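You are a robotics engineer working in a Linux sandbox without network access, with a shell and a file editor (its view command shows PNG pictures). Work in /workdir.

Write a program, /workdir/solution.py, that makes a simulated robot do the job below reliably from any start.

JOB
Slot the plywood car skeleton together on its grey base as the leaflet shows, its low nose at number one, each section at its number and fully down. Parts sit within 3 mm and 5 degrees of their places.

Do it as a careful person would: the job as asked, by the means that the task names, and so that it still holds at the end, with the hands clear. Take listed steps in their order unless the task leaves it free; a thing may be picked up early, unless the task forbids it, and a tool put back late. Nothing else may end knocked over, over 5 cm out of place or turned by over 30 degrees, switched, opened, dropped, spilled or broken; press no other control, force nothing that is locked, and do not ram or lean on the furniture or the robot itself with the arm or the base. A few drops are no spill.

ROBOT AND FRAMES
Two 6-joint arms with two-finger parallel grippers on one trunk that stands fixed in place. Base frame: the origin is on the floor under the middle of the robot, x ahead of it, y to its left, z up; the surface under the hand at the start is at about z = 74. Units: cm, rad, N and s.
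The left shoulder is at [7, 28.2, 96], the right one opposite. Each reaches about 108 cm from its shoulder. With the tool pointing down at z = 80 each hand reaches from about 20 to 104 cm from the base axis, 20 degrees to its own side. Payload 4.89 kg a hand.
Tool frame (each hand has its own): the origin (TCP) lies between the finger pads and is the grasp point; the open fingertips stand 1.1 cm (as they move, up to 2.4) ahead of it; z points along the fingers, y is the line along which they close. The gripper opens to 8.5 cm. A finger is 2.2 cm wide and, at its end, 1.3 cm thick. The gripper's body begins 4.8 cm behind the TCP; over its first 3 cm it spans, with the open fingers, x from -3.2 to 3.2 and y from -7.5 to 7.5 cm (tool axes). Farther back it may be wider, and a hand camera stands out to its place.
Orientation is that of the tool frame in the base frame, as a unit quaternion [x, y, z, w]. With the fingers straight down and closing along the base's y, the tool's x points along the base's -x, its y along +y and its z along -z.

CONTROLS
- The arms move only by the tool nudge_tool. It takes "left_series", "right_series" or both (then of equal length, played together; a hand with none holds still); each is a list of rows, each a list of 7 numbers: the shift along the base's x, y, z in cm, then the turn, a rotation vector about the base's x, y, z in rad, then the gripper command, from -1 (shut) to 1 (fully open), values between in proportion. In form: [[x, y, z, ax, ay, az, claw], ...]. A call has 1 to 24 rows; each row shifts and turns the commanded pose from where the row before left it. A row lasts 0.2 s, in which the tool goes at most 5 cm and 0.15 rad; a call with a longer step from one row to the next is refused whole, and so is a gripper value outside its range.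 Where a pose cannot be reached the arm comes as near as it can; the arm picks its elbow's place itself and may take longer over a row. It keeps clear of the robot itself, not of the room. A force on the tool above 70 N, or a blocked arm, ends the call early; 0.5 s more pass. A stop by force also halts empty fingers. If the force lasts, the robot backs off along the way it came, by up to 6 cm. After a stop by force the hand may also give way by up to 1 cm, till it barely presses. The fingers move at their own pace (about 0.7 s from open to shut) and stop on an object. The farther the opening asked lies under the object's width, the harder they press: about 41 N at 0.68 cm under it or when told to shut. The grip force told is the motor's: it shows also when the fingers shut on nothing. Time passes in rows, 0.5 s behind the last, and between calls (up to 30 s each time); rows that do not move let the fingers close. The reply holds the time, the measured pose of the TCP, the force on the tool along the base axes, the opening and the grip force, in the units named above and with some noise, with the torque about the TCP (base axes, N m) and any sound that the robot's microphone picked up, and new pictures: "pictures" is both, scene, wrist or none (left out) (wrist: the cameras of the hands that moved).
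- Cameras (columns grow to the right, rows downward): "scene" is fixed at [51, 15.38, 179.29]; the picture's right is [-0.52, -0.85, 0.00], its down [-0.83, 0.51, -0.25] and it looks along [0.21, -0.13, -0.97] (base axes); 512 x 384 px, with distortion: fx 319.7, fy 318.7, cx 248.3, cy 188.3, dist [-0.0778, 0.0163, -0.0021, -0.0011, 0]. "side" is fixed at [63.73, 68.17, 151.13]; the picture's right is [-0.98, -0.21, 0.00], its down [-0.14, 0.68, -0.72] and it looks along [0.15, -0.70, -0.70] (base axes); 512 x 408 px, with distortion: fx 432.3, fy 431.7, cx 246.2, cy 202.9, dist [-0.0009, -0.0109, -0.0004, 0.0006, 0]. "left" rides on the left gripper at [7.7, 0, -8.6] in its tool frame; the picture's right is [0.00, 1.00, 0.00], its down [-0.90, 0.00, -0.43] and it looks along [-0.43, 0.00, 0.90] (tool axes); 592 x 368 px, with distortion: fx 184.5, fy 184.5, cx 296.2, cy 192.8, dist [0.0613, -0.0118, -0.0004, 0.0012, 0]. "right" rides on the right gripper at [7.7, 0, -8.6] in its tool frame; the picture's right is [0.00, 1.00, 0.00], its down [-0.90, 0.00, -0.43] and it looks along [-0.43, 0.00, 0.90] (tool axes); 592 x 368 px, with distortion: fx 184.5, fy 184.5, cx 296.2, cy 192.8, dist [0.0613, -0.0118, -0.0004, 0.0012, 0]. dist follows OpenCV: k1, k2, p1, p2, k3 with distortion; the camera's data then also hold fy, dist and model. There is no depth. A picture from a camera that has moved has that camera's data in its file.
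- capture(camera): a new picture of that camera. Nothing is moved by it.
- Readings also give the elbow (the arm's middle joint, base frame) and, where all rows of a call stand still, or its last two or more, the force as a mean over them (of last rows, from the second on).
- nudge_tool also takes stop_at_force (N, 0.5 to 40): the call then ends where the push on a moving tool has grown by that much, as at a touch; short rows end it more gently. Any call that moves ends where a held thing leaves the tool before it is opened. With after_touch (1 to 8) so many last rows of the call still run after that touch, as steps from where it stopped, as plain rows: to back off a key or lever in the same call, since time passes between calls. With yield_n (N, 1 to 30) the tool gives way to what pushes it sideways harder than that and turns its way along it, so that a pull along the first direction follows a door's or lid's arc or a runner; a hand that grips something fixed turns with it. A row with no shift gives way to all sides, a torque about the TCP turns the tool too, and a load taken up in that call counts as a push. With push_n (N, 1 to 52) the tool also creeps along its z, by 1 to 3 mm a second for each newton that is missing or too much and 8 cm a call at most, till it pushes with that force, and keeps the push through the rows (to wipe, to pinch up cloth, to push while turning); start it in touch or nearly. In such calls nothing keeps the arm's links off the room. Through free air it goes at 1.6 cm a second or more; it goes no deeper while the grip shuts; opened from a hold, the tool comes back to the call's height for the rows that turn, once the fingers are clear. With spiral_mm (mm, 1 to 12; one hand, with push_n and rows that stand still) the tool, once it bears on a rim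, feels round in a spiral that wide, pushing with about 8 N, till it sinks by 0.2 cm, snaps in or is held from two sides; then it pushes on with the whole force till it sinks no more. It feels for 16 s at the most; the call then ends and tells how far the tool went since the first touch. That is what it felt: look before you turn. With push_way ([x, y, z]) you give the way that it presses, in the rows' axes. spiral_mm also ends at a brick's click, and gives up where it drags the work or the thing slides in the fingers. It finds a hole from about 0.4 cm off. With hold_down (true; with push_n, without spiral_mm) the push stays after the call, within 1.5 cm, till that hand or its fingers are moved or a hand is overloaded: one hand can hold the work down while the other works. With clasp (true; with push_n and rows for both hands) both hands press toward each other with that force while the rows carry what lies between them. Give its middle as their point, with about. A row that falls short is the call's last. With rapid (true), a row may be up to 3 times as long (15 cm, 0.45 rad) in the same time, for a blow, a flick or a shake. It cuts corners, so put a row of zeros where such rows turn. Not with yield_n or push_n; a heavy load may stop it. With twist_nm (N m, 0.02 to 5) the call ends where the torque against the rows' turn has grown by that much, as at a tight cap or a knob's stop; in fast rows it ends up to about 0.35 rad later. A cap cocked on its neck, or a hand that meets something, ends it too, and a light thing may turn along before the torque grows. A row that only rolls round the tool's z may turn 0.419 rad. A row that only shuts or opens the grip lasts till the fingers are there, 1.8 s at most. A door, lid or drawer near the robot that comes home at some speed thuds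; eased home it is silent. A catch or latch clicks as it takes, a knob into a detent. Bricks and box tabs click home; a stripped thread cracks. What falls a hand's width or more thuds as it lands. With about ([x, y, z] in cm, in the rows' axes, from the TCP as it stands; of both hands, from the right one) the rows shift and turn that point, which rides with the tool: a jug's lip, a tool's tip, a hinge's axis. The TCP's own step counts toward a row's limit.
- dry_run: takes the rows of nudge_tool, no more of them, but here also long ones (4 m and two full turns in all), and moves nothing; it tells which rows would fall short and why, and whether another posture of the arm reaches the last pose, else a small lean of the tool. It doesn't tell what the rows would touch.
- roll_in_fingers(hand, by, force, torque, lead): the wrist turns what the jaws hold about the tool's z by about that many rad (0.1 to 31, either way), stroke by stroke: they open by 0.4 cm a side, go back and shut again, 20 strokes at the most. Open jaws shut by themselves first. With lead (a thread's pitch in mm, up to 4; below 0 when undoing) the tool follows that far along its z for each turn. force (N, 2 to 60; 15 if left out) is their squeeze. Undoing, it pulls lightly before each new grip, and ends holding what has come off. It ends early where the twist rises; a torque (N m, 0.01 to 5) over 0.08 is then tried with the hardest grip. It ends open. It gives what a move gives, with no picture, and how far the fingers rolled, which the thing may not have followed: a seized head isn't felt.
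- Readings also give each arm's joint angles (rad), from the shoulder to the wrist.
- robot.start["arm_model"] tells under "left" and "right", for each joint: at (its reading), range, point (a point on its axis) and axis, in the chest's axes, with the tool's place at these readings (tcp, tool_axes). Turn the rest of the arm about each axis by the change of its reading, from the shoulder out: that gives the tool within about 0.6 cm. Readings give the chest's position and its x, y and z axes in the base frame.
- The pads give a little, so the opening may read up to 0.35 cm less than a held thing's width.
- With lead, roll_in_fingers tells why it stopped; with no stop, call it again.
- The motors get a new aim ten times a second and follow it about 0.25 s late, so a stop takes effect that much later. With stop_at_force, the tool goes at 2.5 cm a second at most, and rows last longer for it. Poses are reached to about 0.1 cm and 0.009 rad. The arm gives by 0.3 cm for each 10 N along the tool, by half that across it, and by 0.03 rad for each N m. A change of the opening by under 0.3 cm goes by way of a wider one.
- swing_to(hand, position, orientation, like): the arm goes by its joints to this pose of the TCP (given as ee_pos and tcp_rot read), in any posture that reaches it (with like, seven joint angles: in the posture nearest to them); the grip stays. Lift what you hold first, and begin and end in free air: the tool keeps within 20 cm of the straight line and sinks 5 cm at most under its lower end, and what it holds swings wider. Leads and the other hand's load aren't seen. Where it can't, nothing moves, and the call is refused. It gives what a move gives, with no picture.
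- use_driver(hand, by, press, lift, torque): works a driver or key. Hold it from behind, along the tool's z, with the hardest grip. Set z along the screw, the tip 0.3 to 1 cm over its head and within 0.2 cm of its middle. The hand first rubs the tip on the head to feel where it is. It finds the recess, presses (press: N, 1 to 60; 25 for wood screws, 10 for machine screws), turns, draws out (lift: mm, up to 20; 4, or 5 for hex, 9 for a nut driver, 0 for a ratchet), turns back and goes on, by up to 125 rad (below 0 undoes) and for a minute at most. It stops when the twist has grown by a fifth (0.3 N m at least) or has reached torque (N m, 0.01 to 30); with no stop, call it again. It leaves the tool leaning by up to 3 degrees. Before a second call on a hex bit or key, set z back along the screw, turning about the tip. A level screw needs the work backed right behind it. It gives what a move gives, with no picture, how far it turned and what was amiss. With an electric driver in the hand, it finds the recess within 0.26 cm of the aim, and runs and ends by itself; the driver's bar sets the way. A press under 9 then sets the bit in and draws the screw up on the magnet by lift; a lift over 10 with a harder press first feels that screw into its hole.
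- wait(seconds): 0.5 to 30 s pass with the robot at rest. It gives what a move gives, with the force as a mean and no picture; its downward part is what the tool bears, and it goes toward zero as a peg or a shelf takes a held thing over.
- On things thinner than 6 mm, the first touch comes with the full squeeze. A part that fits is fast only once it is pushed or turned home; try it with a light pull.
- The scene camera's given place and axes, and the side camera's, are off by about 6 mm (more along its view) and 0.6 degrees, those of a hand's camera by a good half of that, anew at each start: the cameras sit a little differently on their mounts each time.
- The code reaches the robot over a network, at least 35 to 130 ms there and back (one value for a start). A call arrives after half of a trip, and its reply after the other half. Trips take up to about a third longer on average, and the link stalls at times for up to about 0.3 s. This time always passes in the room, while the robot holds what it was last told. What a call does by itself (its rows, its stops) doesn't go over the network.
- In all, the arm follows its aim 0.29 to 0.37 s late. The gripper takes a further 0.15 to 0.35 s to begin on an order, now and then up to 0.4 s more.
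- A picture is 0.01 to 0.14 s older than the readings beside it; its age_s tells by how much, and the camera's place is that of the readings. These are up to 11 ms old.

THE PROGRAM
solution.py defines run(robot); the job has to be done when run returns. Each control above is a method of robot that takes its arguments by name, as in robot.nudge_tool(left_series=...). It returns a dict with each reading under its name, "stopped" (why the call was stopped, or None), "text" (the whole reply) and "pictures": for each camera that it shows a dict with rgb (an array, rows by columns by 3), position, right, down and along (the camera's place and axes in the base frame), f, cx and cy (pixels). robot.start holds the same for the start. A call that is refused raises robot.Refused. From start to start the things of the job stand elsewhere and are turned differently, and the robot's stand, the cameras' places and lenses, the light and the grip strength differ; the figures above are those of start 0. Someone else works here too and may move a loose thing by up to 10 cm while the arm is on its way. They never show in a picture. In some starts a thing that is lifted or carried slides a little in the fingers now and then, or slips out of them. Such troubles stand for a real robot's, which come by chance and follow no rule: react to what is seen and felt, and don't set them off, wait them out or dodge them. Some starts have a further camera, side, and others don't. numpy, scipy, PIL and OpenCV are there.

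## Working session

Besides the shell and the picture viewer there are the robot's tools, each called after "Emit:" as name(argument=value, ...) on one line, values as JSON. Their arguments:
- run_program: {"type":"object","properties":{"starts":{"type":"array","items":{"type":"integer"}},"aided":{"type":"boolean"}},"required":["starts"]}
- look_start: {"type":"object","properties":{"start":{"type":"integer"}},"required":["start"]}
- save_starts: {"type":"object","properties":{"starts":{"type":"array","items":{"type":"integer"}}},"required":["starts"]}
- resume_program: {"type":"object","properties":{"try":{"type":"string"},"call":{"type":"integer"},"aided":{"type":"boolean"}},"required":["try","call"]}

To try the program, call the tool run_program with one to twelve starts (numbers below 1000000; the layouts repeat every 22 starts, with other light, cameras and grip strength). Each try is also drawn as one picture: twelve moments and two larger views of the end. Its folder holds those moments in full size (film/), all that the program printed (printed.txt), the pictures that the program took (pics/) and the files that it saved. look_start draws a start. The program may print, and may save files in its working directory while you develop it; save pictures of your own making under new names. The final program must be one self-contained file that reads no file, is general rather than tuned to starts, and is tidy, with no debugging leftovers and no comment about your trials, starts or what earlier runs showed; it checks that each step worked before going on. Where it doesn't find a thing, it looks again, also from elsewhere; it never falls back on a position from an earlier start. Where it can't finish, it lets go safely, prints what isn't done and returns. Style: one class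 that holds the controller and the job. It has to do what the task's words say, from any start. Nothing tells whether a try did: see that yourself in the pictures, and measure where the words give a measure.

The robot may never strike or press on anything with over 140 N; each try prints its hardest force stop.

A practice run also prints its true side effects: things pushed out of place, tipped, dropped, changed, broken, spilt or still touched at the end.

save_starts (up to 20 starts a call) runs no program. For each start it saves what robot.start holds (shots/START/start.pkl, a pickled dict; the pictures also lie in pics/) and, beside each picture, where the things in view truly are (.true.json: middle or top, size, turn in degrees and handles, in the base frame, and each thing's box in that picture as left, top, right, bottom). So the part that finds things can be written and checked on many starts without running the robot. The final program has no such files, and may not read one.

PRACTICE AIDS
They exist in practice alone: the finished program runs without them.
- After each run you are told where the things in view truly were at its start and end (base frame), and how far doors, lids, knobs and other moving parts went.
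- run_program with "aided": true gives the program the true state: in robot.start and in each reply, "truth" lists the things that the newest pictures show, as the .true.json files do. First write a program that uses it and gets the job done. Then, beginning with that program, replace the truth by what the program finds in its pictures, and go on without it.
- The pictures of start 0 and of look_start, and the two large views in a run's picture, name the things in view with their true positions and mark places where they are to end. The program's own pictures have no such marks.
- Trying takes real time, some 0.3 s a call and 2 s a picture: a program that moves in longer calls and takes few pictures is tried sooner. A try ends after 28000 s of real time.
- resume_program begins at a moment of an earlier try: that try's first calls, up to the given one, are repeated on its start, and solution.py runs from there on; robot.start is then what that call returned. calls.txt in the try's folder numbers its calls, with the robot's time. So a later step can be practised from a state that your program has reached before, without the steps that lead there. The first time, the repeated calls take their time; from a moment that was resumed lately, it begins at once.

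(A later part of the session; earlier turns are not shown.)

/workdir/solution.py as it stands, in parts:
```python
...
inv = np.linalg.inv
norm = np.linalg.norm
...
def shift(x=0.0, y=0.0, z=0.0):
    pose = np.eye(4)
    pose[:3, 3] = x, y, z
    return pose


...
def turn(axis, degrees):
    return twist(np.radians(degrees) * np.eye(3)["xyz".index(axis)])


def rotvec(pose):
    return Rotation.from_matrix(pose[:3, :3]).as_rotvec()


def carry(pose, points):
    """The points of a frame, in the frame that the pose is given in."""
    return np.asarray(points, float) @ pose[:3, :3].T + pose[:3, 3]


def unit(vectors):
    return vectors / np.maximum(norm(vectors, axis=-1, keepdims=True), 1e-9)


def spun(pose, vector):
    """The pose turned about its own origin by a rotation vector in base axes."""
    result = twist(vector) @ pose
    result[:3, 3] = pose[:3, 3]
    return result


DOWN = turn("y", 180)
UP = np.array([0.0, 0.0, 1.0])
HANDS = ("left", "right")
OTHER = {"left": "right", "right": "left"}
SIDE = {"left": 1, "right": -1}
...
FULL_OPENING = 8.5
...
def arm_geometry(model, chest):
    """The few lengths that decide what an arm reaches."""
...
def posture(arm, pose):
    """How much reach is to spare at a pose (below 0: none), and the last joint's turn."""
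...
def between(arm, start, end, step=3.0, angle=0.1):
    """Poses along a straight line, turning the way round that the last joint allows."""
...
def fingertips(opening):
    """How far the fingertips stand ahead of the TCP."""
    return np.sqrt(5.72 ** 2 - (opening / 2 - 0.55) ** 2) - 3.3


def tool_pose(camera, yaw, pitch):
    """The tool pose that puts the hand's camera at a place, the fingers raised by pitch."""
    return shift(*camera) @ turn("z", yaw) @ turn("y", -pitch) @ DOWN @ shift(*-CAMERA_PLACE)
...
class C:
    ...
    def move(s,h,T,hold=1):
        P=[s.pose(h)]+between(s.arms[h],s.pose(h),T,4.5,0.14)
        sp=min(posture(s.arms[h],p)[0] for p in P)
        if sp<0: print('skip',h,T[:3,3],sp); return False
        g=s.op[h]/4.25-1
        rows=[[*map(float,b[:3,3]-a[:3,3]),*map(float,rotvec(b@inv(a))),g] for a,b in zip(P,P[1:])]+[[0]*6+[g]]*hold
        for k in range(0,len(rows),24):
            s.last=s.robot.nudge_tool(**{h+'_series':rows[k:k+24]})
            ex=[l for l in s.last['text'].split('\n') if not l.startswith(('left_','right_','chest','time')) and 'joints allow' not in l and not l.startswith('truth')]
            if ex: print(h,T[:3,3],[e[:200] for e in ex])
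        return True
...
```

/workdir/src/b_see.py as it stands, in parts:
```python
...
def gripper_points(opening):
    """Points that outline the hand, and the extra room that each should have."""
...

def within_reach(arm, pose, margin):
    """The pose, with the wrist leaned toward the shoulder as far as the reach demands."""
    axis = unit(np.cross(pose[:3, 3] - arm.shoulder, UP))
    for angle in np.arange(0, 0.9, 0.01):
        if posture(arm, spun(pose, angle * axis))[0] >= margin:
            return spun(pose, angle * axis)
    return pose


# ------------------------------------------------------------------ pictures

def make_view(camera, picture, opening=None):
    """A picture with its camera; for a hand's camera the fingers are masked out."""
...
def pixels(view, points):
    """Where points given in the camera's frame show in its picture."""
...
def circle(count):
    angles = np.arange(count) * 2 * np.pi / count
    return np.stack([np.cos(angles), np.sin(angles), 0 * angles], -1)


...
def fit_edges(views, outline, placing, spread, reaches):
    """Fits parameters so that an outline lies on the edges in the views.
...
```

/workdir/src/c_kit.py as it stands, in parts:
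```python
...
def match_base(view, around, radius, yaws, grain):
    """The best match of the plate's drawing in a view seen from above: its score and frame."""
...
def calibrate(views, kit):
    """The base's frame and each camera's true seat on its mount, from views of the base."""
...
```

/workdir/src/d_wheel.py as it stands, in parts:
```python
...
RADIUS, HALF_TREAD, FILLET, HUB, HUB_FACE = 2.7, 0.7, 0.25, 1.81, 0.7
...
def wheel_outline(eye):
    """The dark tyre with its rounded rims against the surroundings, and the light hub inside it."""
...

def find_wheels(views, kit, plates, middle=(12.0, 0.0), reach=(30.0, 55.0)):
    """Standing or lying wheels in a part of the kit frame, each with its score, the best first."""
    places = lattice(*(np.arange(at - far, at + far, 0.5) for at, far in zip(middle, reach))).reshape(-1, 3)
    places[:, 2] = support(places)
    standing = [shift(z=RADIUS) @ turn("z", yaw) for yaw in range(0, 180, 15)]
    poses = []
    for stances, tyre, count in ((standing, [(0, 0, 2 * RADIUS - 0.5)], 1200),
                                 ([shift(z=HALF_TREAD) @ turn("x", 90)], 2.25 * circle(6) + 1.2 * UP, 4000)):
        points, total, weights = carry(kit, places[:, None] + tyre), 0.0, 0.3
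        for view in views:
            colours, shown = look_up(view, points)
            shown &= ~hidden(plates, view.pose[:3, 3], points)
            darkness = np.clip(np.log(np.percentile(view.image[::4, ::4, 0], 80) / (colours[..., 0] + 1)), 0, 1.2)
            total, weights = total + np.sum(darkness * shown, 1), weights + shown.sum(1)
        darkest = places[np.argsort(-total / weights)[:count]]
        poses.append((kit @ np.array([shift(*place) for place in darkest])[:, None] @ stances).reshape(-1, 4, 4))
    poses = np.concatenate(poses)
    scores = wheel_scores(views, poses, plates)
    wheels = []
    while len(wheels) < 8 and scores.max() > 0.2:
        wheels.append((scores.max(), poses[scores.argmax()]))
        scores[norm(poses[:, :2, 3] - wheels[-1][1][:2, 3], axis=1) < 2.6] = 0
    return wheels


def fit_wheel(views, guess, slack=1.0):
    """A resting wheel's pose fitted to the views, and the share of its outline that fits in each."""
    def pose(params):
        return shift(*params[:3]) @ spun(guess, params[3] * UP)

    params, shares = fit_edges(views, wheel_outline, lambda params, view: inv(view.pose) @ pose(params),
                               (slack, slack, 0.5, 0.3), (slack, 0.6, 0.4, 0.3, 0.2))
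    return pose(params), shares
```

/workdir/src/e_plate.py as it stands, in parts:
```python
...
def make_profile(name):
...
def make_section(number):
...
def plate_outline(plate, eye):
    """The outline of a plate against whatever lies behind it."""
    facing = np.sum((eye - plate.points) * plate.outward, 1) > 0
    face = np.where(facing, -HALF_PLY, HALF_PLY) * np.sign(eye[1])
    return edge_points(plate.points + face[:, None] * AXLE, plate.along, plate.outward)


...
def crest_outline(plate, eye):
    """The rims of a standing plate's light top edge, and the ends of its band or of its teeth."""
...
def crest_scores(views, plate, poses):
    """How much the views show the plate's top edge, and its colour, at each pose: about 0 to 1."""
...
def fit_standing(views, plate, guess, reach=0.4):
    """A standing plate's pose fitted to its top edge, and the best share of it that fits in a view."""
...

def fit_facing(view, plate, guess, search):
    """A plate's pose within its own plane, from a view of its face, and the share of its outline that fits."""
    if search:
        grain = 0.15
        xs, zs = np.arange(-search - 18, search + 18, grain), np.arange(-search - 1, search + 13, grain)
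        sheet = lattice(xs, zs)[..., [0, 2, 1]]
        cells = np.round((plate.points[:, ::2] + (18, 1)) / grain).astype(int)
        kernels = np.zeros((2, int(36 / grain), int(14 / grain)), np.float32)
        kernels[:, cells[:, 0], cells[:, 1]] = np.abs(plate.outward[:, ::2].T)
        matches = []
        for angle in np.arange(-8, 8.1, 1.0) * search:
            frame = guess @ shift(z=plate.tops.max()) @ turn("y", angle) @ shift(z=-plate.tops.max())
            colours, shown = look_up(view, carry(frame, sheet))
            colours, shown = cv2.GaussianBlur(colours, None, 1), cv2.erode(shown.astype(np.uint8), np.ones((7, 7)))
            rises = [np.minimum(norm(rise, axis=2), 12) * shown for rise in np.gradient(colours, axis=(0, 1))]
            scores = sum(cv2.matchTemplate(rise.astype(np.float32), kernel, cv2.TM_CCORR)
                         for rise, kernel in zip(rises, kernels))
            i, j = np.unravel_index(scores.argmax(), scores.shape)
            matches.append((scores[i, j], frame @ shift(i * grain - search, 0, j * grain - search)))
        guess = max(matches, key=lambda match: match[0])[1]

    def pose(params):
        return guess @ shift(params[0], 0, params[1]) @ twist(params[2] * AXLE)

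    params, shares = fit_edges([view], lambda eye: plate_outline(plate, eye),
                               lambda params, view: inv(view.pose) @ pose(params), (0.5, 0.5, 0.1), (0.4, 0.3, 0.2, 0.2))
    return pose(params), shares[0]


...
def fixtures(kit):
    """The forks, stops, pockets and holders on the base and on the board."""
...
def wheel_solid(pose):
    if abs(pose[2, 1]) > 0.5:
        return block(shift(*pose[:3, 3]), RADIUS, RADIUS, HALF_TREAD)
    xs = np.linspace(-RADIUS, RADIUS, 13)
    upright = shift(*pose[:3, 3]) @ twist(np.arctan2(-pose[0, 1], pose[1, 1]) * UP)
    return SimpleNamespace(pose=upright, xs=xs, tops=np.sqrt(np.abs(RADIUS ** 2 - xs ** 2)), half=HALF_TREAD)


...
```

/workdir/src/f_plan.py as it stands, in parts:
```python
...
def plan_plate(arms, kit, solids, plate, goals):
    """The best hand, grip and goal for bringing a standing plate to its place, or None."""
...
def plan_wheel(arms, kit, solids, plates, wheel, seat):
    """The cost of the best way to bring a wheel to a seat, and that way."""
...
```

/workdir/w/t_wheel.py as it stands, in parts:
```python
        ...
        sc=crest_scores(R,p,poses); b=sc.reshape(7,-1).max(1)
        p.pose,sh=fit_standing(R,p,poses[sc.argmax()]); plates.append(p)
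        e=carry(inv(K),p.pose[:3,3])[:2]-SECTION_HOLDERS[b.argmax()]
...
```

```bash
cd /workdir && python3 - <<'EOF'
import re
p='src/b_see.py'; s=open(p).read()
a=s.index('def within_reach'); b=s.index('# ------------------------------------------------------------------ pictures')
s=s[:a]+'''def within_reach(arm, pose):
    """The pose, drawn toward the shoulder as far as the arm's reach demands."""
    inward = unit((arm.shoulder - pose[:3, 3]) * (1, 1, 0))
    drawn = (shift(*way * inward) @ pose for way in np.arange(0, 15, 0.1))
    return next((near for near in drawn if posture(arm, near)[0] >= 0.1), pose)


'''+s[b:]
open(p,'w').write(s)
p='src/d_wheel.py'; s=open(p).read()
s=s.replace('middle=(12.0, 0.0), reach=(30.0, 55.0)','middle=(13.0, 0.0), reach=(28.0, 55.0)')
a=s.index('def fit_wheel')
s=s[:a]+'''def fit_wheel(views, guess, slack=1.0, tilt=0.03):
    """A wheel's pose fitted to the views, and the best share of its outline that fits in one."""
    def pose(params):
        return shift(*params[:3]) @ spun(guess, params[3:] - (params[3:] @ guess[:3, 1]) * guess[:3, 1])

    params, shares = fit_edges(views, wheel_outline, lambda params, view: inv(view.pose) @ pose(params),
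                               (slack, slack, 0.5, tilt, tilt, 0.3), (slack, 0.6, 0.4, 0.3, 0.2))
    return pose(params), shares.max()
'''
open(p,'w').write(s)
EOF
cat > src/g_job.py <<'EOF'


# ------------------------------------------------------------------- the job

SAFE_LEVEL = 13.8
ATTEMPTS = 6
NOTHING = np.zeros((0, 3))


def base_lookouts(hand):
    """Where a hand's camera views the base from: place in the kit frame, yaw and pitch."""
    side = SIDE[hand]
    return [((-2, 26 * side, 22), -90 * side, 40), ((-3, 11 * side, 24), -90 * side, 0), ((-8, 6 * side, 22), 0, 0),
            ((-4, -5 * side, 23), 90 * side, 0), ((-22, 0, 18), 0, 40)]


RACK_LOOKOUTS = [((-6, 29, 26), 0, 10), ((7, 42, 22), -90, 15)]
WHEEL_LOOKOUTS = [((-4, 0, 23), 0, 40), ((-8, -28, 30), 0, 5), ((6, -26, 28), 0, 20), ((8, -48, 28), 90, 20)]


class SkeletonBuilder:
    """Drives both arms and builds the car. A step that goes wrong raises RuntimeError and is tried anew."""

    def __init__(self, robot):
        self.robot, self.readings = robot, robot.start
        chest = np.array(robot.start["chest position"])
        self.arms = {hand: arm_geometry(robot.start["arm_model"][hand], chest) for hand in HANDS}
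        self.gapes = dict.fromkeys(HANDS, FULL_OPENING)
        self.loads = dict.fromkeys(HANDS, NOTHING)
        self.kit, self.mounts = shift(z=BASE_TOP), {}
        self.profiles = [make_profile("the far side profile"), make_profile("the near side profile")]
        self.sections = [make_section(number) for number in range(1, len(SECTIONS) + 1)]
        self.loose, self.seated = [], {}

    # moving

    def pose(self, hand):
        pose = shift(*self.readings[hand + "_ee_pos"])
        pose[:3, :3] = Rotation.from_quat(self.readings[hand + "_tcp_rot"]).as_matrix()
        return pose

    def opening(self, hand):
        return self.readings[hand + "_opening"]

    def play(self, hand, steps, **guard):
        """Runs steps (a shift and a turn each) and tells whether they ended at a touch."""
        claw = 2 * self.gapes[hand] / FULL_OPENING - 1
        rows = [np.append(np.round(step, 4), claw).tolist() for step in steps]
        for first in range(0, len(rows), 24):
            self.readings = self.robot.nudge_tool(**{hand + "_series": rows[first:first + 24]}, **guard)
            stopped = self.readings["stopped"]
            if stopped and "as much as was asked" in stopped:
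                return True
            if stopped:
                raise RuntimeError(stopped)
        return False

    def follow(self, hand, poses, **guard):
        poses = [self.pose(hand)] + poses
        steps = [np.append(end[:3, 3] - start[:3, 3], rotvec(end @ inv(start))) for start, end in zip(poses, poses[1:])]
        return self.play(hand, steps + [np.zeros(6)], **guard)

    def slide(self, hand, way, pace=1.0, **guard):
        """Shifts a hand without turning it."""
        count = int(norm(way) / pace) + 1
        return self.play(hand, [np.append(np.divide(way, count), np.zeros(3))] * count, **guard)

    def set_fingers(self, hand, gape):
        if gape != self.gapes[hand]:
            self.gapes[hand] = gape
            self.play(hand, [np.zeros(6)])

    def raised(self, hand, pose):
        """The pose lifted until the hand and its load clear everything on the table."""
        points = np.concatenate([gripper_points(self.gapes[hand])[0], self.loads[hand]])
        lack = self.kit[2, 3] + SAFE_LEVEL - carry(pose, points)[:, 2].min()
        return within_reach(self.arms[hand], shift(z=max(lack, 0.0)) @ pose)

    def line(self, hand, start, end, step):
        return [within_reach(self.arms[hand], pose) for pose in between(self.arms[hand], start, end, step)]

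    def travel(self, hand, target):
        """Goes up, and over everything on the table to a pose at or above the target."""
        start = self.pose(hand)
        top = self.raised(hand, start)
        way = self.line(hand, start, shift(z=top[2, 3] - start[2, 3]) @ start, 2.0)
        way += [self.raised(hand, pose) for pose in between(self.arms[hand], top, self.raised(hand, target))]
        self.follow(hand, way)

    def park(self, hand):
        place = shift(48, 52 * SIDE[hand], 108) @ DOWN
        if norm(self.pose(hand)[:3, 3] - place[:3, 3]) > 3:
            self.travel(hand, place)

    def settle(self, hand, target, point, tolerance=0.06):
        """Brings the hand to a pose nearby, minding most where a point of the tool frame ends."""
        for _ in range(3):
            if norm(rotvec(target @ inv(self.pose(hand)))) < 0.008:
                break
            self.follow(hand, between(self.arms[hand], self.pose(hand), target, 1.0, 0.05))
        for _ in range(5):
            miss = carry(target, point) - carry(self.pose(hand), point)
            if norm(miss[:2]) < tolerance and abs(miss[2]) < 0.15:
                break
            self.slide(hand, miss)

    def lower(self, hand, target, point, force):
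        """Goes down over a pose in short stages until it is there or touches; returns the height left."""
        for _ in range(20):
            start = self.pose(hand)
            left = carry(start, point)[2] - carry(target, point)[2]
            stage = within_reach(self.arms[hand], shift(z=max(left - 2.5, 0.0)) @ target)
            touched = self.slide(hand, carry(stage, point) - carry(start, point), 0.45, stop_at_force=force)
            if touched or left <= 2.5:
                break
        return carry(self.pose(hand), point)[2] - carry(target, point)[2]

    # looking

    def look(self, camera):
        picture = self.robot.capture(camera=camera)["pictures"][camera]
        view = make_view(camera, picture, self.opening(camera) if camera in HANDS else None)
        view.pose = view.pose @ self.mounts.get(camera, np.eye(4))
        return view

    def look_from(self, hand, lookouts):
        self.park(OTHER[hand])
        views = []
        for lookout in lookouts:
            self.travel(hand, self.kit @ tool_pose(*lookout))
            views.append(self.look(hand))
        return views

    def standing(self):
        return [plate for plate in self.profiles + self.sections if plate.pose is not None]

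    def solids(self, without):
        wheels = self.loose + list(self.seated.values())
        return (fixtures(self.kit) + [plate for plate in self.standing() if plate is not without]
                + [wheel_solid(wheel) for wheel in wheels if wheel is not without])

    def find_base(self):
        """Finds the base, and with its help how each camera truly sits; returns the views taken."""
        for hand in HANDS:
            self.park(hand)
        views = [self.look("scene")]
        score, self.kit = match_base(views[0], shift(75, 0, BASE_TOP), 45, range(0, 360, 5), 0.6)
        if score < 0.6:
            raise RuntimeError("the base was not found")
        for hand in HANDS:
            views += self.look_from(hand, base_lookouts(hand))
        rough = match_base(views[3], self.kit, 4, range(-4, 5), 0.2)[1]
        self.kit, self.mounts, shares = calibrate(views, rough)
        if np.median(shares) < 0.6:
            raise RuntimeError("the base could not be measured")
        for view in views:
            view.pose = view.pose @ self.mounts[view.camera]
        return views

    def find_plate(self, plate, views, holders):
        """Looks for a plate in holders of the rack."""
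        yaws = (90, -90) if plate.colour is None else (90,)
        poses = np.array([self.kit @ shift(x + dx, y + dy, BOARD) @ turn("z", yaw) for x, y in holders
                          for dx in (-0.2, 0, 0.2) for dy in np.arange(-4, 4.1, 0.5) for yaw in yaws])
        scores = crest_scores(views, plate, poses)
        plate.pose, share = fit_standing(views, plate, poses[scores.argmax()])

    def find_loose_wheels(self, views):
        self.loose = [fit_wheel(views, pose)[0] for score, pose in find_wheels(views, self.kit, self.standing())
                      if score > 0.36 and all(norm(pose[:3, 3] - seat[:3, 3]) > 2 for seat in self.seated.values())]

    def survey(self):
        views = self.find_base()
        views += self.look_from("right", WHEEL_LOOKOUTS)
        for profile, x in zip(self.profiles, PROFILE_HOLDERS):
            self.find_plate(profile, views[1:], [(x, 0.0)])
        rack = self.look_from("left", RACK_LOOKOUTS)
        for section in self.sections:
            self.find_plate(section, rack, SECTION_HOLDERS)
        self.find_loose_wheels(views)

    # plates

    def take_plate(self, plate, goals):
        """Pinches a standing plate and lifts it; returns the plan for it."""
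        plan = plan_plate(self.arms, self.kit, self.solids(plate), plate, goals)
        if plan is None:
            raise RuntimeError("it is out of reach")
        hand, pick = plan.hand, inv(plate.pose) @ plan.pick
        self.park(OTHER[hand])
        self.travel(hand, plan.pick)
        plate.pose, share = fit_standing([self.look(hand)], plate, plate.pose)
        self.set_fingers(hand, PLY_GAPE)
        target, tips = plate.pose @ pick, (0, 0, fingertips(PLY_GAPE))
        self.settle(hand, self.raised(hand, target), tips, 0.15)
        if self.lower(hand, target, tips, 5) > 0.4:
            raise RuntimeError("the fingers met something on their way down")
        self.set_fingers(hand, 0.0)
        if not 0.15 < self.opening(hand) < 0.7:
            raise RuntimeError("the fingers did not close on it")
        held = inv(plan.grip)
        held[:3, 3] = (inv(self.pose(hand)) @ plate.pose)[:3, 3] * (1, 0, 1)
        self.loads[hand], plate.pose = carry(held, plate.points), None
        self.slide(hand, 3 * UP, 0.75)
        return hand, held, plan.goal

    def watch_plate(self, hand, plate, held, search):
        """How a plate sits in a hand, as the other hand's camera sees it."""
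        pose, share = fit_facing(self.look(OTHER[hand]), plate, self.pose(hand) @ held, search)
        if share < 0.45:
            raise RuntimeError("it could not be seen in the hand")
        held = inv(self.pose(hand)) @ pose
        self.loads[hand] = carry(held, plate.points)
        return held

    def place_plate(self, plate, goals):
        hand, held, goal = self.take_plate(plate, goals)
        x, y, _ = carry(inv(self.kit), goal[:3, 3])
        if plate.colour is None:
            lookout, mouth = ((x - 27, 0, 20), 0, 50), 2.6
        else:
            lookout = (x, y - 26 * SIDE[hand], 20), 90 * SIDE[hand], 50
            mouth = np.interp(y + 0.55, self.profiles[0].xs, self.profiles[0].tops) - 1.2 + 0.3
        self.travel(hand, goal @ inv(held))
        self.travel(OTHER[hand], self.kit @ tool_pose(*lookout))
        held = self.watch_plate(hand, plate, held, 2.0)
        self.settle(hand, self.raised(hand, goal @ inv(held)), held[:3, 3], 0.15)
        entry = shift(z=mouth + 0.5) @ goal
        if self.lower(hand, entry @ inv(held), held[:3, 3], 6) > 0.4:
            raise RuntimeError("it met something on its way down")
        held = self.watch_plate(hand, plate, held, 0.6)
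        self.settle(hand, entry @ inv(held), held[:3, 3])
        left = self.lower(hand, shift(z=-0.4) @ goal @ inv(held), held[:3, 3], 12) - 0.4
        if left > 0.25:
            raise RuntimeError("it did not go down")
        self.set_fingers(hand, PLY_GAPE)
        self.loads[hand], plate.pose, plate.placed = NOTHING, goal, True
        self.slide(hand, 3 * UP, 0.75)
        self.travel(hand, self.pose(hand))
        self.set_fingers(hand, FULL_OPENING)

    # wheels

    def sight_wheel(self, hand, wheel, slack):
        pose, share = fit_wheel([self.look(hand)], wheel, slack)
        if share < 0.55:
            raise RuntimeError("the wheel was not where it had been")
        return pose

    def place_wheel(self, pocket):
        seat = self.kit @ shift(*pocket, RADIUS) @ LENGTHWISE
        plans = [plan_wheel(self.arms, self.kit, self.solids(wheel), self.standing(), wheel, seat) for wheel in self.loose]
        index = min(range(len(plans)), key=lambda k: plans[k][0], default=None)
        if index is None or plans[index][1] is None:
            raise RuntimeError("no wheel is within reach")
        plan = plans[index][1]
        hand, wheel, hub = plan.hand, plan.frame, inv(plan.grip)[:3, 3]
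        self.park(OTHER[hand])
        self.travel(hand, wheel @ plan.grip)
        wheel = self.sight_wheel(hand, wheel, 1.0)
        self.set_fingers(hand, WHEEL_GAPE)
        self.settle(hand, self.raised(hand, wheel @ plan.grip), hub, 0.2)
        if self.lower(hand, shift(z=5) @ wheel @ plan.grip, hub, 5) > 0.5:
            raise RuntimeError("the fingers met something on their way down")
        wheel = self.sight_wheel(hand, wheel, 0.6)
        self.settle(hand, shift(z=5) @ wheel @ plan.grip, hub, 0.1)
        if self.lower(hand, wheel @ plan.grip, hub, 5) > 0.4:
            raise RuntimeError("the fingers met something on their way down")
        self.set_fingers(hand, 0.0)
        if not 4.9 < self.opening(hand) < 5.7:
            raise RuntimeError("the fingers did not close on it")
        held = inv(plan.grip)
        self.loads[hand] = carry(held, RADIUS * circle(12)[:, [0, 2, 1]])
        self.loose.pop(index)
        self.slide(hand, 2 * UP, 0.75)
        self.travel(hand, plan.goal @ plan.grip)
        for height in (2.5, -0.3):
            pose, share = fit_wheel([self.look(hand)], self.pose(hand) @ held, 0.8, 0.3)
            held = inv(self.pose(hand)) @ pose
            target = plan.goal @ inv(held)
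            self.settle(hand, shift(z=self.pose(hand)[2, 3] - target[2, 3]) @ target, held[:3, 3], 0.1)
            left = self.lower(hand, shift(z=height) @ target, held[:3, 3], 5)
            if left > 0.6:
                raise RuntimeError("the wheel did not go down")
        self.set_fingers(hand, WHEEL_RELEASE)
        self.loads[hand] = NOTHING
        self.slide(hand, 5 * UP, 1.0)
        self.seated[pocket] = self.sight_wheel(hand, plan.goal, 0.6)
        self.travel(hand, self.pose(hand))
        self.set_fingers(hand, FULL_OPENING)

    def build(self):
        self.survey()
        for profile, side in zip(self.profiles, (1, -1)):
            self.place_plate(profile, [self.kit @ shift(CAR_X + side * GAUGE) @ LENGTHWISE])
        self.find_loose_wheels(self.look_from("right", WHEEL_LOOKOUTS))
        for pocket in POCKETS:
            self.place_wheel(pocket)
        for section, y in zip(self.sections, STATIONS):
            self.place_plate(section, [self.kit @ shift(CAR_X, y, SLOT_FLOOR - SLOT_DEPTH) @ turn("z", yaw) for yaw in (0, 180)])
        for hand in HANDS:
            self.park(hand)


def run(robot):
    SkeletonBuilder(robot).build()
EOF
cat > src/z_dev.py <<'EOF'


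# ---- dev logging
import time as _time, traceback as _tb, json as _json
np.set_printoptions(precision=2, suppress=True, linewidth=200)
_LOG = []; _B = [None]; _N = [0]
def _log(*a):
    _LOG.append(' '.join(str(x) for x in a))
def _k(P):
    Q = inv(_B[0].kit) @ P
    return f'{Q[:3,3]} x{Q[:3,0].round(3).tolist()} y{Q[:3,1].round(3).tolist()}'
class _Spy:
    def __init__(s, robot): s.r = robot; s.start = robot.start; s.Refused = robot.Refused
    def __getattr__(s, name):
        f = getattr(s.r, name)
        def g(**k):
            _N[0] += 1
            r = f(**k)
            if name == 'capture':
                _log(f'#{_N[0]} capture {k["camera"]}')
                if 'truth' in r: s.truth = r['truth']
                return r
            hs = [h for h in HANDS if h + '_series' in k] or [k.get('hand', 'left')]
            h = hs[0]; rows = np.array(k.get(h + '_series', [[0] * 7]))
            ex = [l[:170] for l in r['text'].split('\n') if not l.startswith(('left_', 'right_', 'chest', 'time', 'truth')) and 'joints allow' not in l]
            o = {a: b for a, b in k.items() if 'series' not in a}
            if h + '_ee_pos' in r:
                _log(f'#{_N[0]} t{r["time"]:.0f} {h[0].upper()} n{len(rows)} d{rows[:,:3].sum(0)} r{norm(rows[:,3:6].sum(0)):.3f} g{(rows[-1,6]+1)*4.25:.1f} {o or ""} -> {carry(inv(_B[0].kit), r[h+"_ee_pos"])} F{r[h+"_wrist_force"]} o{r[h+"_opening"]}', *ex)
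            else: _log(f'#{_N[0]} {name}', r['text'][:300])
            return r
        return g
_OV = [0]
def _overlay(views, outline, frames, tag):
    for v, fr in list(zip(views, frames))[:1]:
        e = outline(inv(fr)[:3, 3]); p = pixels(v, carry(fr, e[:, 0]))
        if not np.isfinite(p).all(): continue
        H, W = v.image.shape[:2]
        lo = np.clip(p.min(0) - 25, 0, (W - 40, H - 40)).astype(int); hi = np.maximum(np.clip(p.max(0) + 25, 0, (W, H)).astype(int), lo + 40)
        z = max(1, min(5, int(900 / (hi - lo).max())))
        im = cv2.resize(v.image[lo[1]:hi[1], lo[0]:hi[0]].astype(np.uint8), None, fx=z, fy=z, interpolation=cv2.INTER_CUBIC)
        for q in (p - lo + 0.5) * z - 0.5: cv2.circle(im, tuple(int(round(c)) for c in q), 1, (255, 0, 255), -1)
        _OV[0] += 1
        cv2.imwrite(f'ov_{_N[0]:03d}_{_OV[0]}_{tag}.jpg', im[:, :, ::-1])
def _wrapfit(name, outl):
    f = globals()[name]
    def g(views, *a, **k):
        t = _time.process_time(); pose, share = f(views, *a, **k)
        vs = views if isinstance(views, list) else [views]
        guess = [x for x in a if isinstance(x, np.ndarray)][0]; d = inv(guess) @ pose
        nm = getattr(a[0], 'name', '')
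        _log(f'   {name} {nm} share {share:.2f} moved {d[:3,3]} {np.degrees(rotvec(d))} at {_k(pose)} ({_time.process_time()-t:.1f}s)')
        if len(vs) == 1: _overlay(vs, lambda eye: outl(a, eye), [inv(v.pose) @ pose for v in vs], name[4:])
        return pose, share
    globals()[name] = g
_wrapfit('fit_facing', lambda a, eye: plate_outline(a[0], eye))
_wrapfit('fit_standing', lambda a, eye: crest_outline(a[0], eye))
_wrapfit('fit_wheel', lambda a, eye: wheel_outline(eye))
def _wrapstep(name):
    f = getattr(SkeletonBuilder, name, None)
    if f is None: return
    def g(self, *a, **k):
        _log('==', name, *[getattr(x, 'name', x) for x in a if not isinstance(x, (list, np.ndarray))])
        try: return f(self, *a, **k)
        except Exception as e:
            _log('!!', name, repr(e)[:200]); raise
    setattr(SkeletonBuilder, name, g)
for _n in [n for n in vars(SkeletonBuilder) if n.startswith(('place_', 'take_', 'find_', 'check_', 'recover', 'put_', 'insert', 'press', 'right_', 'fetch', 'stand_'))]: _wrapstep(_n)
def run(robot):
    _LOG.clear(); _N[0] = 0
    b = _B[0] = SkeletonBuilder(_Spy(robot))
    try: b.build()
    except Exception:
        _log(_tb.format_exc()); print(_tb.format_exc()[-600:])
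    finally:
        _log('kit', b.kit[:3, 3], rotvec(b.kit)[2])
        open('log.txt', 'w').write('\n'.join(_LOG) + '\n')
        print('calls', _N[0], 'time', b.readings['time'], *[l for l in _LOG if l.startswith('!!')][:12], sep=' | ')
EOF
cat > mk.sh <<'EOF'
#!/bin/sh
# mk.sh [final]
cd /workdir
if [ "$1" = final ]; then cat src/[a-y]_*.py > solution.py; else cat src/[a-z]_*.py > solution.py; fi
python3 -m py_compile solution.py && wc -l solution.py
EOF
chmod +x mk.sh; ./mk.sh
```

```text
1144 solution.py
```

Emit:
run_program(starts=[0])

```text
start 0: the program ran to its end; ended at 194 s after 90 calls; force stops 0; side effects: bk spine1 is still touched; picture: runs/008_start0/film.png
truly, at the start (base frame, cm): wooden wheel disc middle [65.5, -23.4, 77.5], turned -131.0 degrees; wooden wheel disc middle [75.5, -35.8, 74.7], turned 178.0 degrees; wooden wheel disc middle [93.9, -26.0, 77.5], turned 57.0 degrees; wooden wheel disc middle [91.1, -35.2, 76.7], turned 86.0 degrees; plywood side profile middle [87.1, 0.5, 80.7], turned -90.0 degrees; plywood side profile middle [92.6, 0.5, 80.7], turned -90.0 degrees; plywood section middle [69.7, 29.5, 77.6], turned -90.0 degrees; plywood section middle [79.1, 29.5, 78.1], turned -90.0 degrees; plywood section middle [93.2, 29.5, 79.4], turned -90.0 degrees; plywood section middle [83.8, 29.5, 80.1], turned -90.0 degrees; plywood section middle [88.5, 29.5, 79.9], turned -90.0 degrees; plywood section middle [74.4, 29.5, 79.5], turned -90.0 degrees; plywood section middle [65.0, 29.5, 78.7], turned -90.0 degrees; grey skeleton base middle [72.0, 0.5, 76.7], turned -90.0 degrees; skeleton project board middle [79.1, 4.0, 75.7], turned -90.0 degrees
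truly, at the end (base frame, cm): wooden wheel disc middle [65.5, -23.2, 77.5], turned -131.0 degrees; wooden wheel disc middle [75.5, -35.8, 74.7], turned 178.0 degrees; wooden wheel disc middle [93.8, -25.9, 77.5], turned 57.0 degrees; wooden wheel disc middle [91.1, -35.2, 76.7], turned 86.0 degrees; plywood side profile middle [75.9, 0.7, 81.9], turned -90.0 degrees; plywood side profile middle [70.0, 0.7, 83.2], turned -90.0 degrees; plywood section middle [69.7, 29.6, 77.6], turned -90.0 degrees; plywood section middle [79.1, 29.6, 78.1], turned -90.0 degrees; plywood section middle [93.2, 29.6, 79.4], turned -90.0 degrees; plywood section middle [83.8, 29.6, 80.1], turned -90.0 degrees; plywood section middle [88.5, 29.6, 79.9], turned -90.0 degrees; plywood section middle [74.4, 29.6, 79.5], turned -90.0 degrees; plywood section middle [65.0, 29.6, 78.7], turned -90.0 degrees; grey skeleton base middle [72.0, 0.7, 76.7], turned -90.0 degrees; skeleton project board middle [79.1, 4.1, 75.7], turned -90.0 degrees; car skeleton leaflet middle [112.7, 9.3, 87.3], turned -103.0 degrees
Traceback (most recent call last):
  File "solution.py", line 1138, in run
    try: b.build()
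         ~~~~~~~^^
  File "solution.py", line 1056, in build
    self.place_plate(profile, [self.kit @ shift(CAR_X + side * GAUGE) @ LENGTHWISE])
    ~~~~~~~~~~~~~~~~^^^^^^^^^^^^^^^^^^^^^^^^^^^^^^^^^^^^^^^^^^^^^^^^^^^^^^^^^^^^^^^^
  File "solution.py", line 1130, in g
    try: return f(self, *a, **k)
                ~^^^^^^^^^^^^^^^
  File "solution.py", line 996, in place_plate
    raise RuntimeError("it did not go down")
RuntimeError: it did not go down

calls | 90 | time | 193.7 | !! place_plate RuntimeError('it did not go down')
```

```bash
cd /workdir && cut -c1-250 runs/008_start0/log.txt | sed -n 28,200p; ls runs/008_start0
```

```text
#27 t63 R n1 d[0. 0. 0.] r0.000 g8.5  -> [-10.46  -0.04  16.33] F[-0.2, -0.4, -0.4] o8.53
#28 capture right
#29 t67 R n9 d[17.91 -1.26  5.04] r0.004 g8.5  -> [ 7.42 -0.32 21.33] F[-0.1, 0.1, -0.5] o8.53
#30 capture right
#31 t70 R n12 d[ -6.97 -27.69   0.77] r0.611 g8.5  -> [  0.34 -27.79  22.33] F[-0.1, 0.7, 0.3] o8.53
#32 capture right
#33 t72 R n8 d[15.83  1.81  0.22] r0.263 g8.5  -> [ 16.24 -26.    22.43] F[0.4, -0.4, 0.2] o8.53
#34 capture right
#35 t78 R n23 d[ -8.22 -11.83   0.12] r1.573 g8.5  -> [  7.98 -37.77  22.69] F[0.3, -0.1, 0.3] o8.53
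#36 capture right
== find_plate the far side profile
   fit_standing the far side profile share 0.98 moved [0.03 0.01 0.  ] [0.   0.   0.12] at [15.09  0.03 -1.2 ] x[-0.002, 1.0, 0.0] y[-1.0, -0.002, 0.0] (0.1s)
== find_plate the near side profile
   fit_standing the near side profile share 0.89 moved [ 0.03 -0.17  0.  ] [0.   0.   0.21] at [20.57  0.03 -1.2 ] x[-0.004, 1.0, 0.0] y[-1.0, -0.004, 0.0] (0.1s)
#37 t84 R n22 d[-32.05 -14.73   9.3 ] r1.600 g8.5  -> [-23.99 -52.42  32.1 ] F[0.2, -0.1, 0.0] o8.53
#38 t87 L n15 d[ 26.99 -22.58 -13.15] r0.169 g8.5  -> [ 3.09 28.87 18.9 ] F[-0.3, -0.6, -0.8] o8.54
#39 capture left
#40 t92 L n21 d[ 3.9   3.48 -3.21] r1.575 g8.5  -> [ 6.92 32.31 15.72] F[0.2, -0.3, 0.7] o8.54
#41 capture left
== find_plate section 1
   fit_standing section 1 share 1.00 moved [-0.03 -0.07  0.  ] [0.   0.   0.07] at [-2.23 28.97 -1.2 ] x[-0.001, 1.0, 0.0] y[-1.0, -0.001, 0.0] (0.0s)
== find_plate section 2
   fit_standing section 2 share 1.00 moved [-0.04 -0.08  0.  ] [0.   0.   0.05] at [ 7.18 28.96 -1.2 ] x[-0.001, 1.0, 0.0] y[-1.0, -0.001, 0.0] (0.0s)
== find_plate section 3
   fit_standing section 3 share 0.90 moved [-0.05  0.11  0.  ] [ 0.    0.   -0.12] at [21.29 28.95 -1.2 ] x[0.002, 1.0, 0.0] y[-1.0, 0.002, 0.0] (0.0s)
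== find_plate section 4
   fit_standing section 4 share 0.98 moved [-0.06 -0.09  0.  ] [ 0.    0.   -0.11] at [11.89 28.94 -1.2 ] x[0.002, 1.0, 0.0] y[-1.0, 0.002, 0.0] (0.0s)
== find_plate section 5
   fit_standing section 5 share 0.97 moved [-0.06 -0.08  0.  ] [ 0.    0.   -0.36] at [16.58 28.94 -1.2 ] x[0.006, 1.0, 0.0] y[-1.0, 0.006, 0.0] (0.0s)
== find_plate section 6
   fit_standing section 6 share 1.00 moved [-0.03 -0.06  0.  ] [ 0.    0.   -0.05] at [ 2.46 28.97 -1.2 ] x[0.001, 1.0, 0.0] y[-1.0, 0.001, 0.0] (0.0s)
== find_plate section 7
   fit_standing section 7 share 0.79 moved [-0.01 -0.05  0.  ] [0.   0.   0.09] at [-6.95 28.99 -1.2 ] x[-0.001, 1.0, 0.0] y[-1.0, -0.001, 0.0] (0.0s)
== find_loose_wheels
   fit_wheel  share 1.00 moved [-0.22 -0.61  0.03] [ 0.23  0.   -4.11] at [ 19.11 -35.72   0.73] x[0.072, 0.997, -0.0] y[-0.997, 0.072, 0.004] (0.3s)
   fit_wheel  share 1.00 moved [ 0.15 -0.3   0.04] [ 0.49 -0.   -2.32] at [ 21.83 -26.52   1.54] x[0.535, 0.845, -0.0] y[-0.845, 0.535, 0.009] (0.2s)
   fit_wheel  share 0.97 moved [-0.23 -0.26  0.04] [0.25 0.   4.68] at [ -6.48 -23.85   1.54] x[0.647, 0.762, 0.0] y[-0.762, 0.647, 0.004] (0.2s)
   fit_wheel  share 1.00 moved [-0.02  0.02 -0.25] [-0.1   0.   -0.12] at [  3.48 -36.25  -1.28] x[1.0, -0.0, -0.002] y[0.002, 0.002, 1.0] (0.2s)
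== place_plate the far side profile
== take_plate the far side profile
#42 t107 L n24 d[  5.71 -20.74   0.06] r2.194 g8.5  -> [12.73 11.68 15.72] F[0.3, -0.8, -0.1] o8.54
#43 t110 L n11 d[ 2.48 -9.02 -0.74] r0.954 g8.5  -> [15.09  2.68 14.92] F[0.6, 0.2, 0.5] o8.54
#44 capture left
   fit_standing the far side profile share 0.88 moved [-0.09 -0.01  0.  ] [ 0.    0.   -0.15] at [15.09 -0.05 -1.2 ] x[0.001, 1.0, 0.0] y[-1.0, 0.001, 0.0] (0.0s)
#45 t112 L n1 d[0. 0. 0.] r0.000 g1.1  -> [15.09  2.68 14.97] F[0.2, -0.4, 0.2] o1.06
#46 t113 L n2 d[ 0.   -0.22  1.4 ] r0.000 g1.1  -> [15.13  2.33 16.35] F[-1.2, -0.6, -0.2] o1.06
#47 t115 L n6 d[-0.04  0.13 -2.5 ] r0.000 g1.1 {'stop_at_force': 5} -> [15.21  2.48 13.86] F[-0.5, -0.2, 0.4] o1.06
#48 t117 L n6 d[-0.12 -0.02 -2.5 ] r0.000 g1.1 {'stop_at_force': 5} -> [15.01  2.55 11.29] F[0.2, -0.1, 0.3] o1.06
#49 t118 L n3 d[ 0.08 -0.09 -1.19] r0.000 g1.1 {'stop_at_force': 5} -> [15.11  2.36 10.19] F[0.6, -0.2, 0.6] o1.06
#50 t119 L n1 d[0. 0. 0.] r0.000 g0.0  -> [15.1   2.36 10.2 ] F[-0.4, -0.1, 0.2] o0.42
#51 t121 L n5 d[0. 0. 3.] r0.000 g0.0  -> [15.1   2.48 13.15] F[0.5, -0.2, -1.0] o0.42
#52 t124 L n12 d[-11.1   -0.07  12.05] r0.003 g0.0  -> [ 4.    2.4  25.21] F[0.2, 0.3, -1.7] o0.42
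#53 t129 R n21 d[ 12.46  52.41 -11.73] r0.870 g8.5  -> [-11.64   0.1   20.36] F[-0.5, -0.2, 0.7] o8.53
#54 capture right
   fit_facing the far side profile share 0.87 moved [ 0.07 -0.   -0.  ] [ 0.    0.03 -0.  ] at [ 4.03 -0.01 13.81] x[-0.002, 1.0, -0.007] y[-1.0, -0.002, 0.0] (0.4s)
#55 t132 L n6 d[-0.03  0.01 -2.5 ] r0.000 g0.0 {'stop_at_force': 6} -> [ 3.98  2.32 22.67] F[-0.6, -0.1, -0.5] o0.42
#56 t134 L n6 d[ 0.02  0.11 -2.5 ] r0.000 g0.0 {'stop_at_force': 6} -> [ 4.02  2.54 20.04] F[-1.0, 0.1, -0.8] o0.42
#57 t136 L n6 d[-0.02 -0.11 -2.5 ] r0.000 g0.0 {'stop_at_force': 6} -> [ 4.03  2.44 17.54] F[0.7, 0.7, -1.2] o0.42
#58 t137 L n6 d[-0.03 -0.01 -2.5 ] r0.000 g0.0 {'stop_at_force': 6} -> [ 3.99  2.44 15.05] F[-0.5, 0.1, -0.9] o0.42
#59 t138 L n2 d[ 0.01 -0.01 -0.57] r0.000 g0.0 {'stop_at_force': 6} -> [ 4.02  2.39 14.49] F[-0.3, -0.3, -0.7] o0.42
#60 capture right
   fit_facing the far side profile share 0.69 moved [-0.03  0.    0.01] [-0.    0.04 -0.  ] at [ 4.02 -0.07  3.12] x[-0.002, 1.0, -0.008] y[-1.0, -0.002, 0.0] (0.3s)
#61 t140 L n2 d[-0.02 -0.02  0.  ] r0.008 g0.0  -> [ 3.97  2.28 14.48] F[-1.0, 0.0, -1.3] o0.42
#62 t141 L n1 d[0.   0.09 0.01] r0.000 g0.0  -> [ 3.98  2.48 14.5 ] F[0.6, 0.2, -0.6] o0.42
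#63 t142 L n1 d[-0.01 -0.11 -0.01] r0.000 g0.0  -> [ 4.    2.32 14.45] F[0.7, 0.4, -0.8] o0.42
#64 t144 L n6 d[-0.03  0.05 -2.5 ] r0.000 g0.0 {'stop_at_force': 12} -> [ 3.98  2.38 12.03] F[0.1, -0.1, -0.1] o0.42
#65 t145 L n3 d[ 0.04  0.   -1.04] r0.000 g0.0 {'stop_at_force': 12} -> [ 4.02  2.35 11.43] F[-3.4, 1.2, 7.6] o0.42
#66 t147 L n1 d[0. 0. 0.] r0.000 g1.1  -> [ 4.01  2.34 11.43] F[0.4, -0.6, -1.3] o1.08
#67 t149 L n5 d[0. 0. 3.] r0.000 g1.1  -> [ 3.97  2.46 13.89] F[-0.5, -0.2, 0.5] o1.08
#68 t150 L n4 d[0.   0.   2.49] r0.000 g1.1  -> [ 3.92  2.51 16.38] F[0.0, 0.3, 0.4] o1.08
#69 t153 L n1 d[0. 0. 0.] r0.000 g8.5  -> [ 3.93  2.52 16.38] F[0.3, -0.2, -0.1] o8.47
== place_plate the near side profile
== take_plate the near side profile
#70 t158 R n21 d[-12.4  -52.55  11.64] r0.874 g8.5  -> [-23.84 -52.57  31.78] F[0.2, -0.8, -0.2] o8.53
#71 t161 L n8 d[16.62  1.17 -1.06] r0.527 g8.5  -> [20.48  3.6  15.37] F[-0.2, 0.4, -0.4] o8.47
#72 capture left
   fit_standing the near side profile share 0.88 moved [-0.09 -0.03  0.  ] [ 0.    0.   -0.27] at [20.6  -0.06 -1.2 ] x[0.001, 1.0, 0.0] y[-1.0, 0.001, 0.0] (0.0s)
#73 t163 L n1 d[0. 0. 0.] r0.000 g1.1  -> [20.49  3.6  15.39] F[0.1, 0.4, 0.0] o1.09
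#74 t164 L n1 d[ 0.12 -0.01  0.97] r0.000 g1.1  -> [20.68  3.65 16.26] F[0.0, -0.4, 0.1] o1.09
#75 t166 L n6 d[-0.08 -0.06 -2.5 ] r0.000 g1.1 {'stop_at_force': 5} -> [20.73  3.54 13.78] F[-0.6, 0.1, 0.4] o1.09
#76 t168 L n6 d[-0.13  0.05 -2.5 ] r0.000 g1.1 {'stop_at_force': 5} -> [20.68  3.56 11.3 ] F[1.0, -0.1, -0.2] o1.09
#77 t169 L n4 d[-0.07  0.03 -1.73] r0.000 g1.1 {'stop_at_force': 5} -> [20.6   3.57  9.51] F[0.2, -1.7, 0.4] o1.09
#78 t170 L n1 d[0. 0. 0.] r0.000 g0.0  -> [20.59  3.56  9.51] F[-0.3, -0.7, -0.8] o0.41
#79 t172 L n5 d[0. 0. 3.] r0.000 g0.0  -> [20.58  3.59 12.48] F[0.3, 0.6, -0.2] o0.41
#80 t176 L n16 d[-22.58   0.02  12.03] r0.004 g0.0  -> [-1.96  3.64 24.52] F[-0.5, -0.2, -0.9] o0.41
#81 t181 R n21 d[  6.31  52.56 -11.39] r0.874 g8.5  -> [-17.52  -0.13  20.37] F[-0.1, 0.8, -0.9] o8.53
#82 capture right
   fit_facing the near side profile share 0.85 moved [0.02 0.   0.01] [0.   0.09 0.  ] at [-1.96  0.04 13.83] x[0.001, 1.0, -0.002] y[-1.0, 0.001, 0.0] (0.4s)
#83 t183 L n6 d[-0.04 -0.04 -2.5 ] r0.000 g0.0 {'stop_at_force': 6} -> [-2.09  3.6  22.05] F[0.5, 0.9, -1.4] o0.41
#84 t185 L n6 d[ 0.1   0.01 -2.5 ] r0.000 g0.0 {'stop_at_force': 6} -> [-2.02  3.64 19.6 ] F[-0.5, 0.0, -1.0] o0.41
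#85 t187 L n6 d[ 0.03 -0.03 -2.5 ] r0.000 g0.0 {'stop_at_force': 6} -> [-1.98  3.57 17.09] F[0.5, 0.8, -0.3] o0.41
#86 t189 L n6 d[-0.01  0.04 -2.5 ] r0.000 g0.0 {'stop_at_force': 6} -> [-1.9   3.66 14.51] F[0.5, 0.2, -0.7] o0.41
#87 t190 L n2 d[-0.09 -0.05 -0.72] r0.000 g0.0 {'stop_at_force': 6} -> [-2.02  3.58 13.73] F[0.5, -0.1, -0.8] o0.41
#88 capture right
   fit_facing the near side profile share 0.72 moved [-0.04  0.    0.04] [0.   0.03 0.  ] at [-2.03 -0.07  3.08] x[0.001, 1.0, -0.003] y[-1.0, 0.001, 0.0] (0.4s)
#89 t192 L n1 d[0.03 0.07 0.02] r0.000 g0.0  -> [-1.97  3.67 13.73] F[0.1, 0.0, -1.0] o0.41
#90 t194 L n6 d[-0.02 -0.02 -2.5 ] r0.000 g0.0 {'stop_at_force': 12} -> [-2.04  3.67 12.18] F[-0.5, -0.2, -0.8] o0.41 stopped in row 6 (left hand): the force on the tool changed by as much as was asked; the commanded pose now lies on the row's line, 
!! place_plate RuntimeError('it did not go down')
Traceback (most recent call last):
  File "solution.py", line 1138, in run
    try: b.build()
         ~~~~~~~^^
  File "solution.py", line 1056, in build
    self.place_plate(profile, [self.kit @ shift(CAR_X + side * GAUGE) @ LENGTHWISE])
    ~~~~~~~~~~~~~~~~^^^^^^^^^^^^^^^^^^^^^^^^^^^^^^^^^^^^^^^^^^^^^^^^^^^^^^^^^^^^^^^^
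  File "solution.py", line 1130, in g
    try: return f(self, *a, **k)
                ~^^^^^^^^^^^^^^^
  File "solution.py", line 996, in place_plate
    raise RuntimeError("it did not go down")
RuntimeError: it did not go down

kit [72.03  0.49 76.01] 0.0010607074318026244
calls.txt
film
film.png
log.txt
ov_044_1_standing.jpg
ov_054_2_facing.jpg
ov_060_3_facing.jpg
ov_072_4_standing.jpg
ov_082_5_facing.jpg
ov_088_6_facing.jpg
pics
printed.txt
solution.py
```

View /workdir/runs/008_start0/film.png

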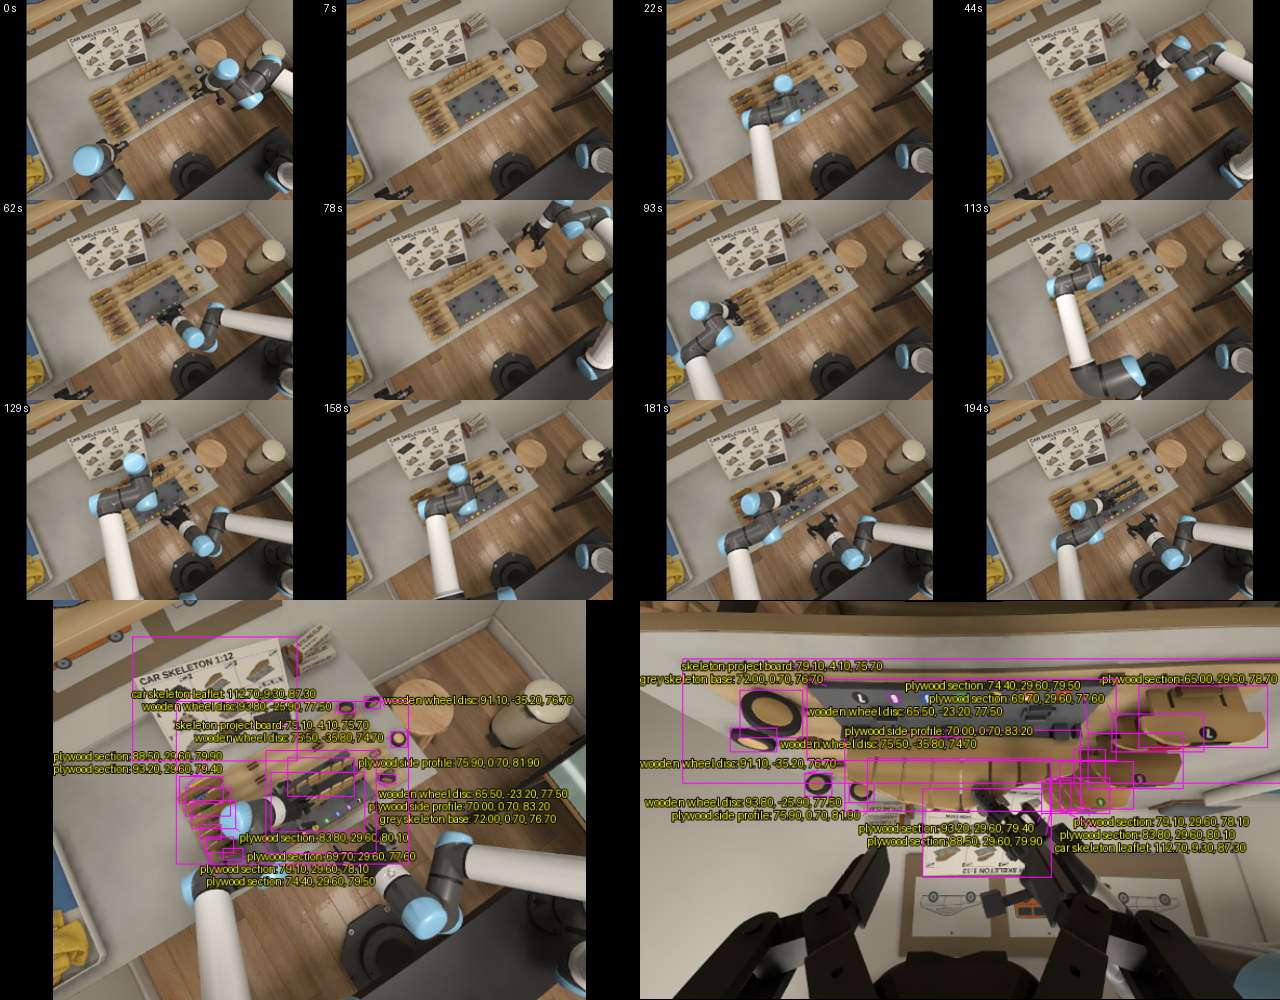

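```bash
cd /workdir && cat > w/ov.py <<'EOF'
import sys,glob,cv2,numpy as np
# ov.py rundir ncols patterns...
r=sys.argv[1]; n=int(sys.argv[2]); fs=[]
for p in sys.argv[3:]: fs+=sorted(glob.glob(f'/workdir/runs/{r}/{p}'))
W=1800//n; ims=[]
for f in fs:
    i=cv2.imread(f); z=min(W/i.shape[1],W*0.8/i.shape[0]); i=cv2.resize(i,None,fx=z,fy=z,interpolation=cv2.INTER_CUBIC)[:,:W]
    cv2.putText(i,f.split('/')[-1][:-4],(3,16),0,.55,(0,255,255),2); ims.append(i)
rows=[]
for k in range(0,len(ims),n):
    g=ims[k:k+n]; h=max(i.shape[0] for i in g)
    row=np.hstack([np.pad(i,((0,h-i.shape[0]),(0,W-i.shape[1]),(0,0))) for i in g]); rows.append(np.pad(row,((0,0),(0,W*n-row.shape[1]),(0,0))))
cv2.imwrite('/workdir/w/a.png',np.vstack(rows))
EOF
python3 w/ov.py 008_start0 2 'ov_*'
```

```text
(no output)
```

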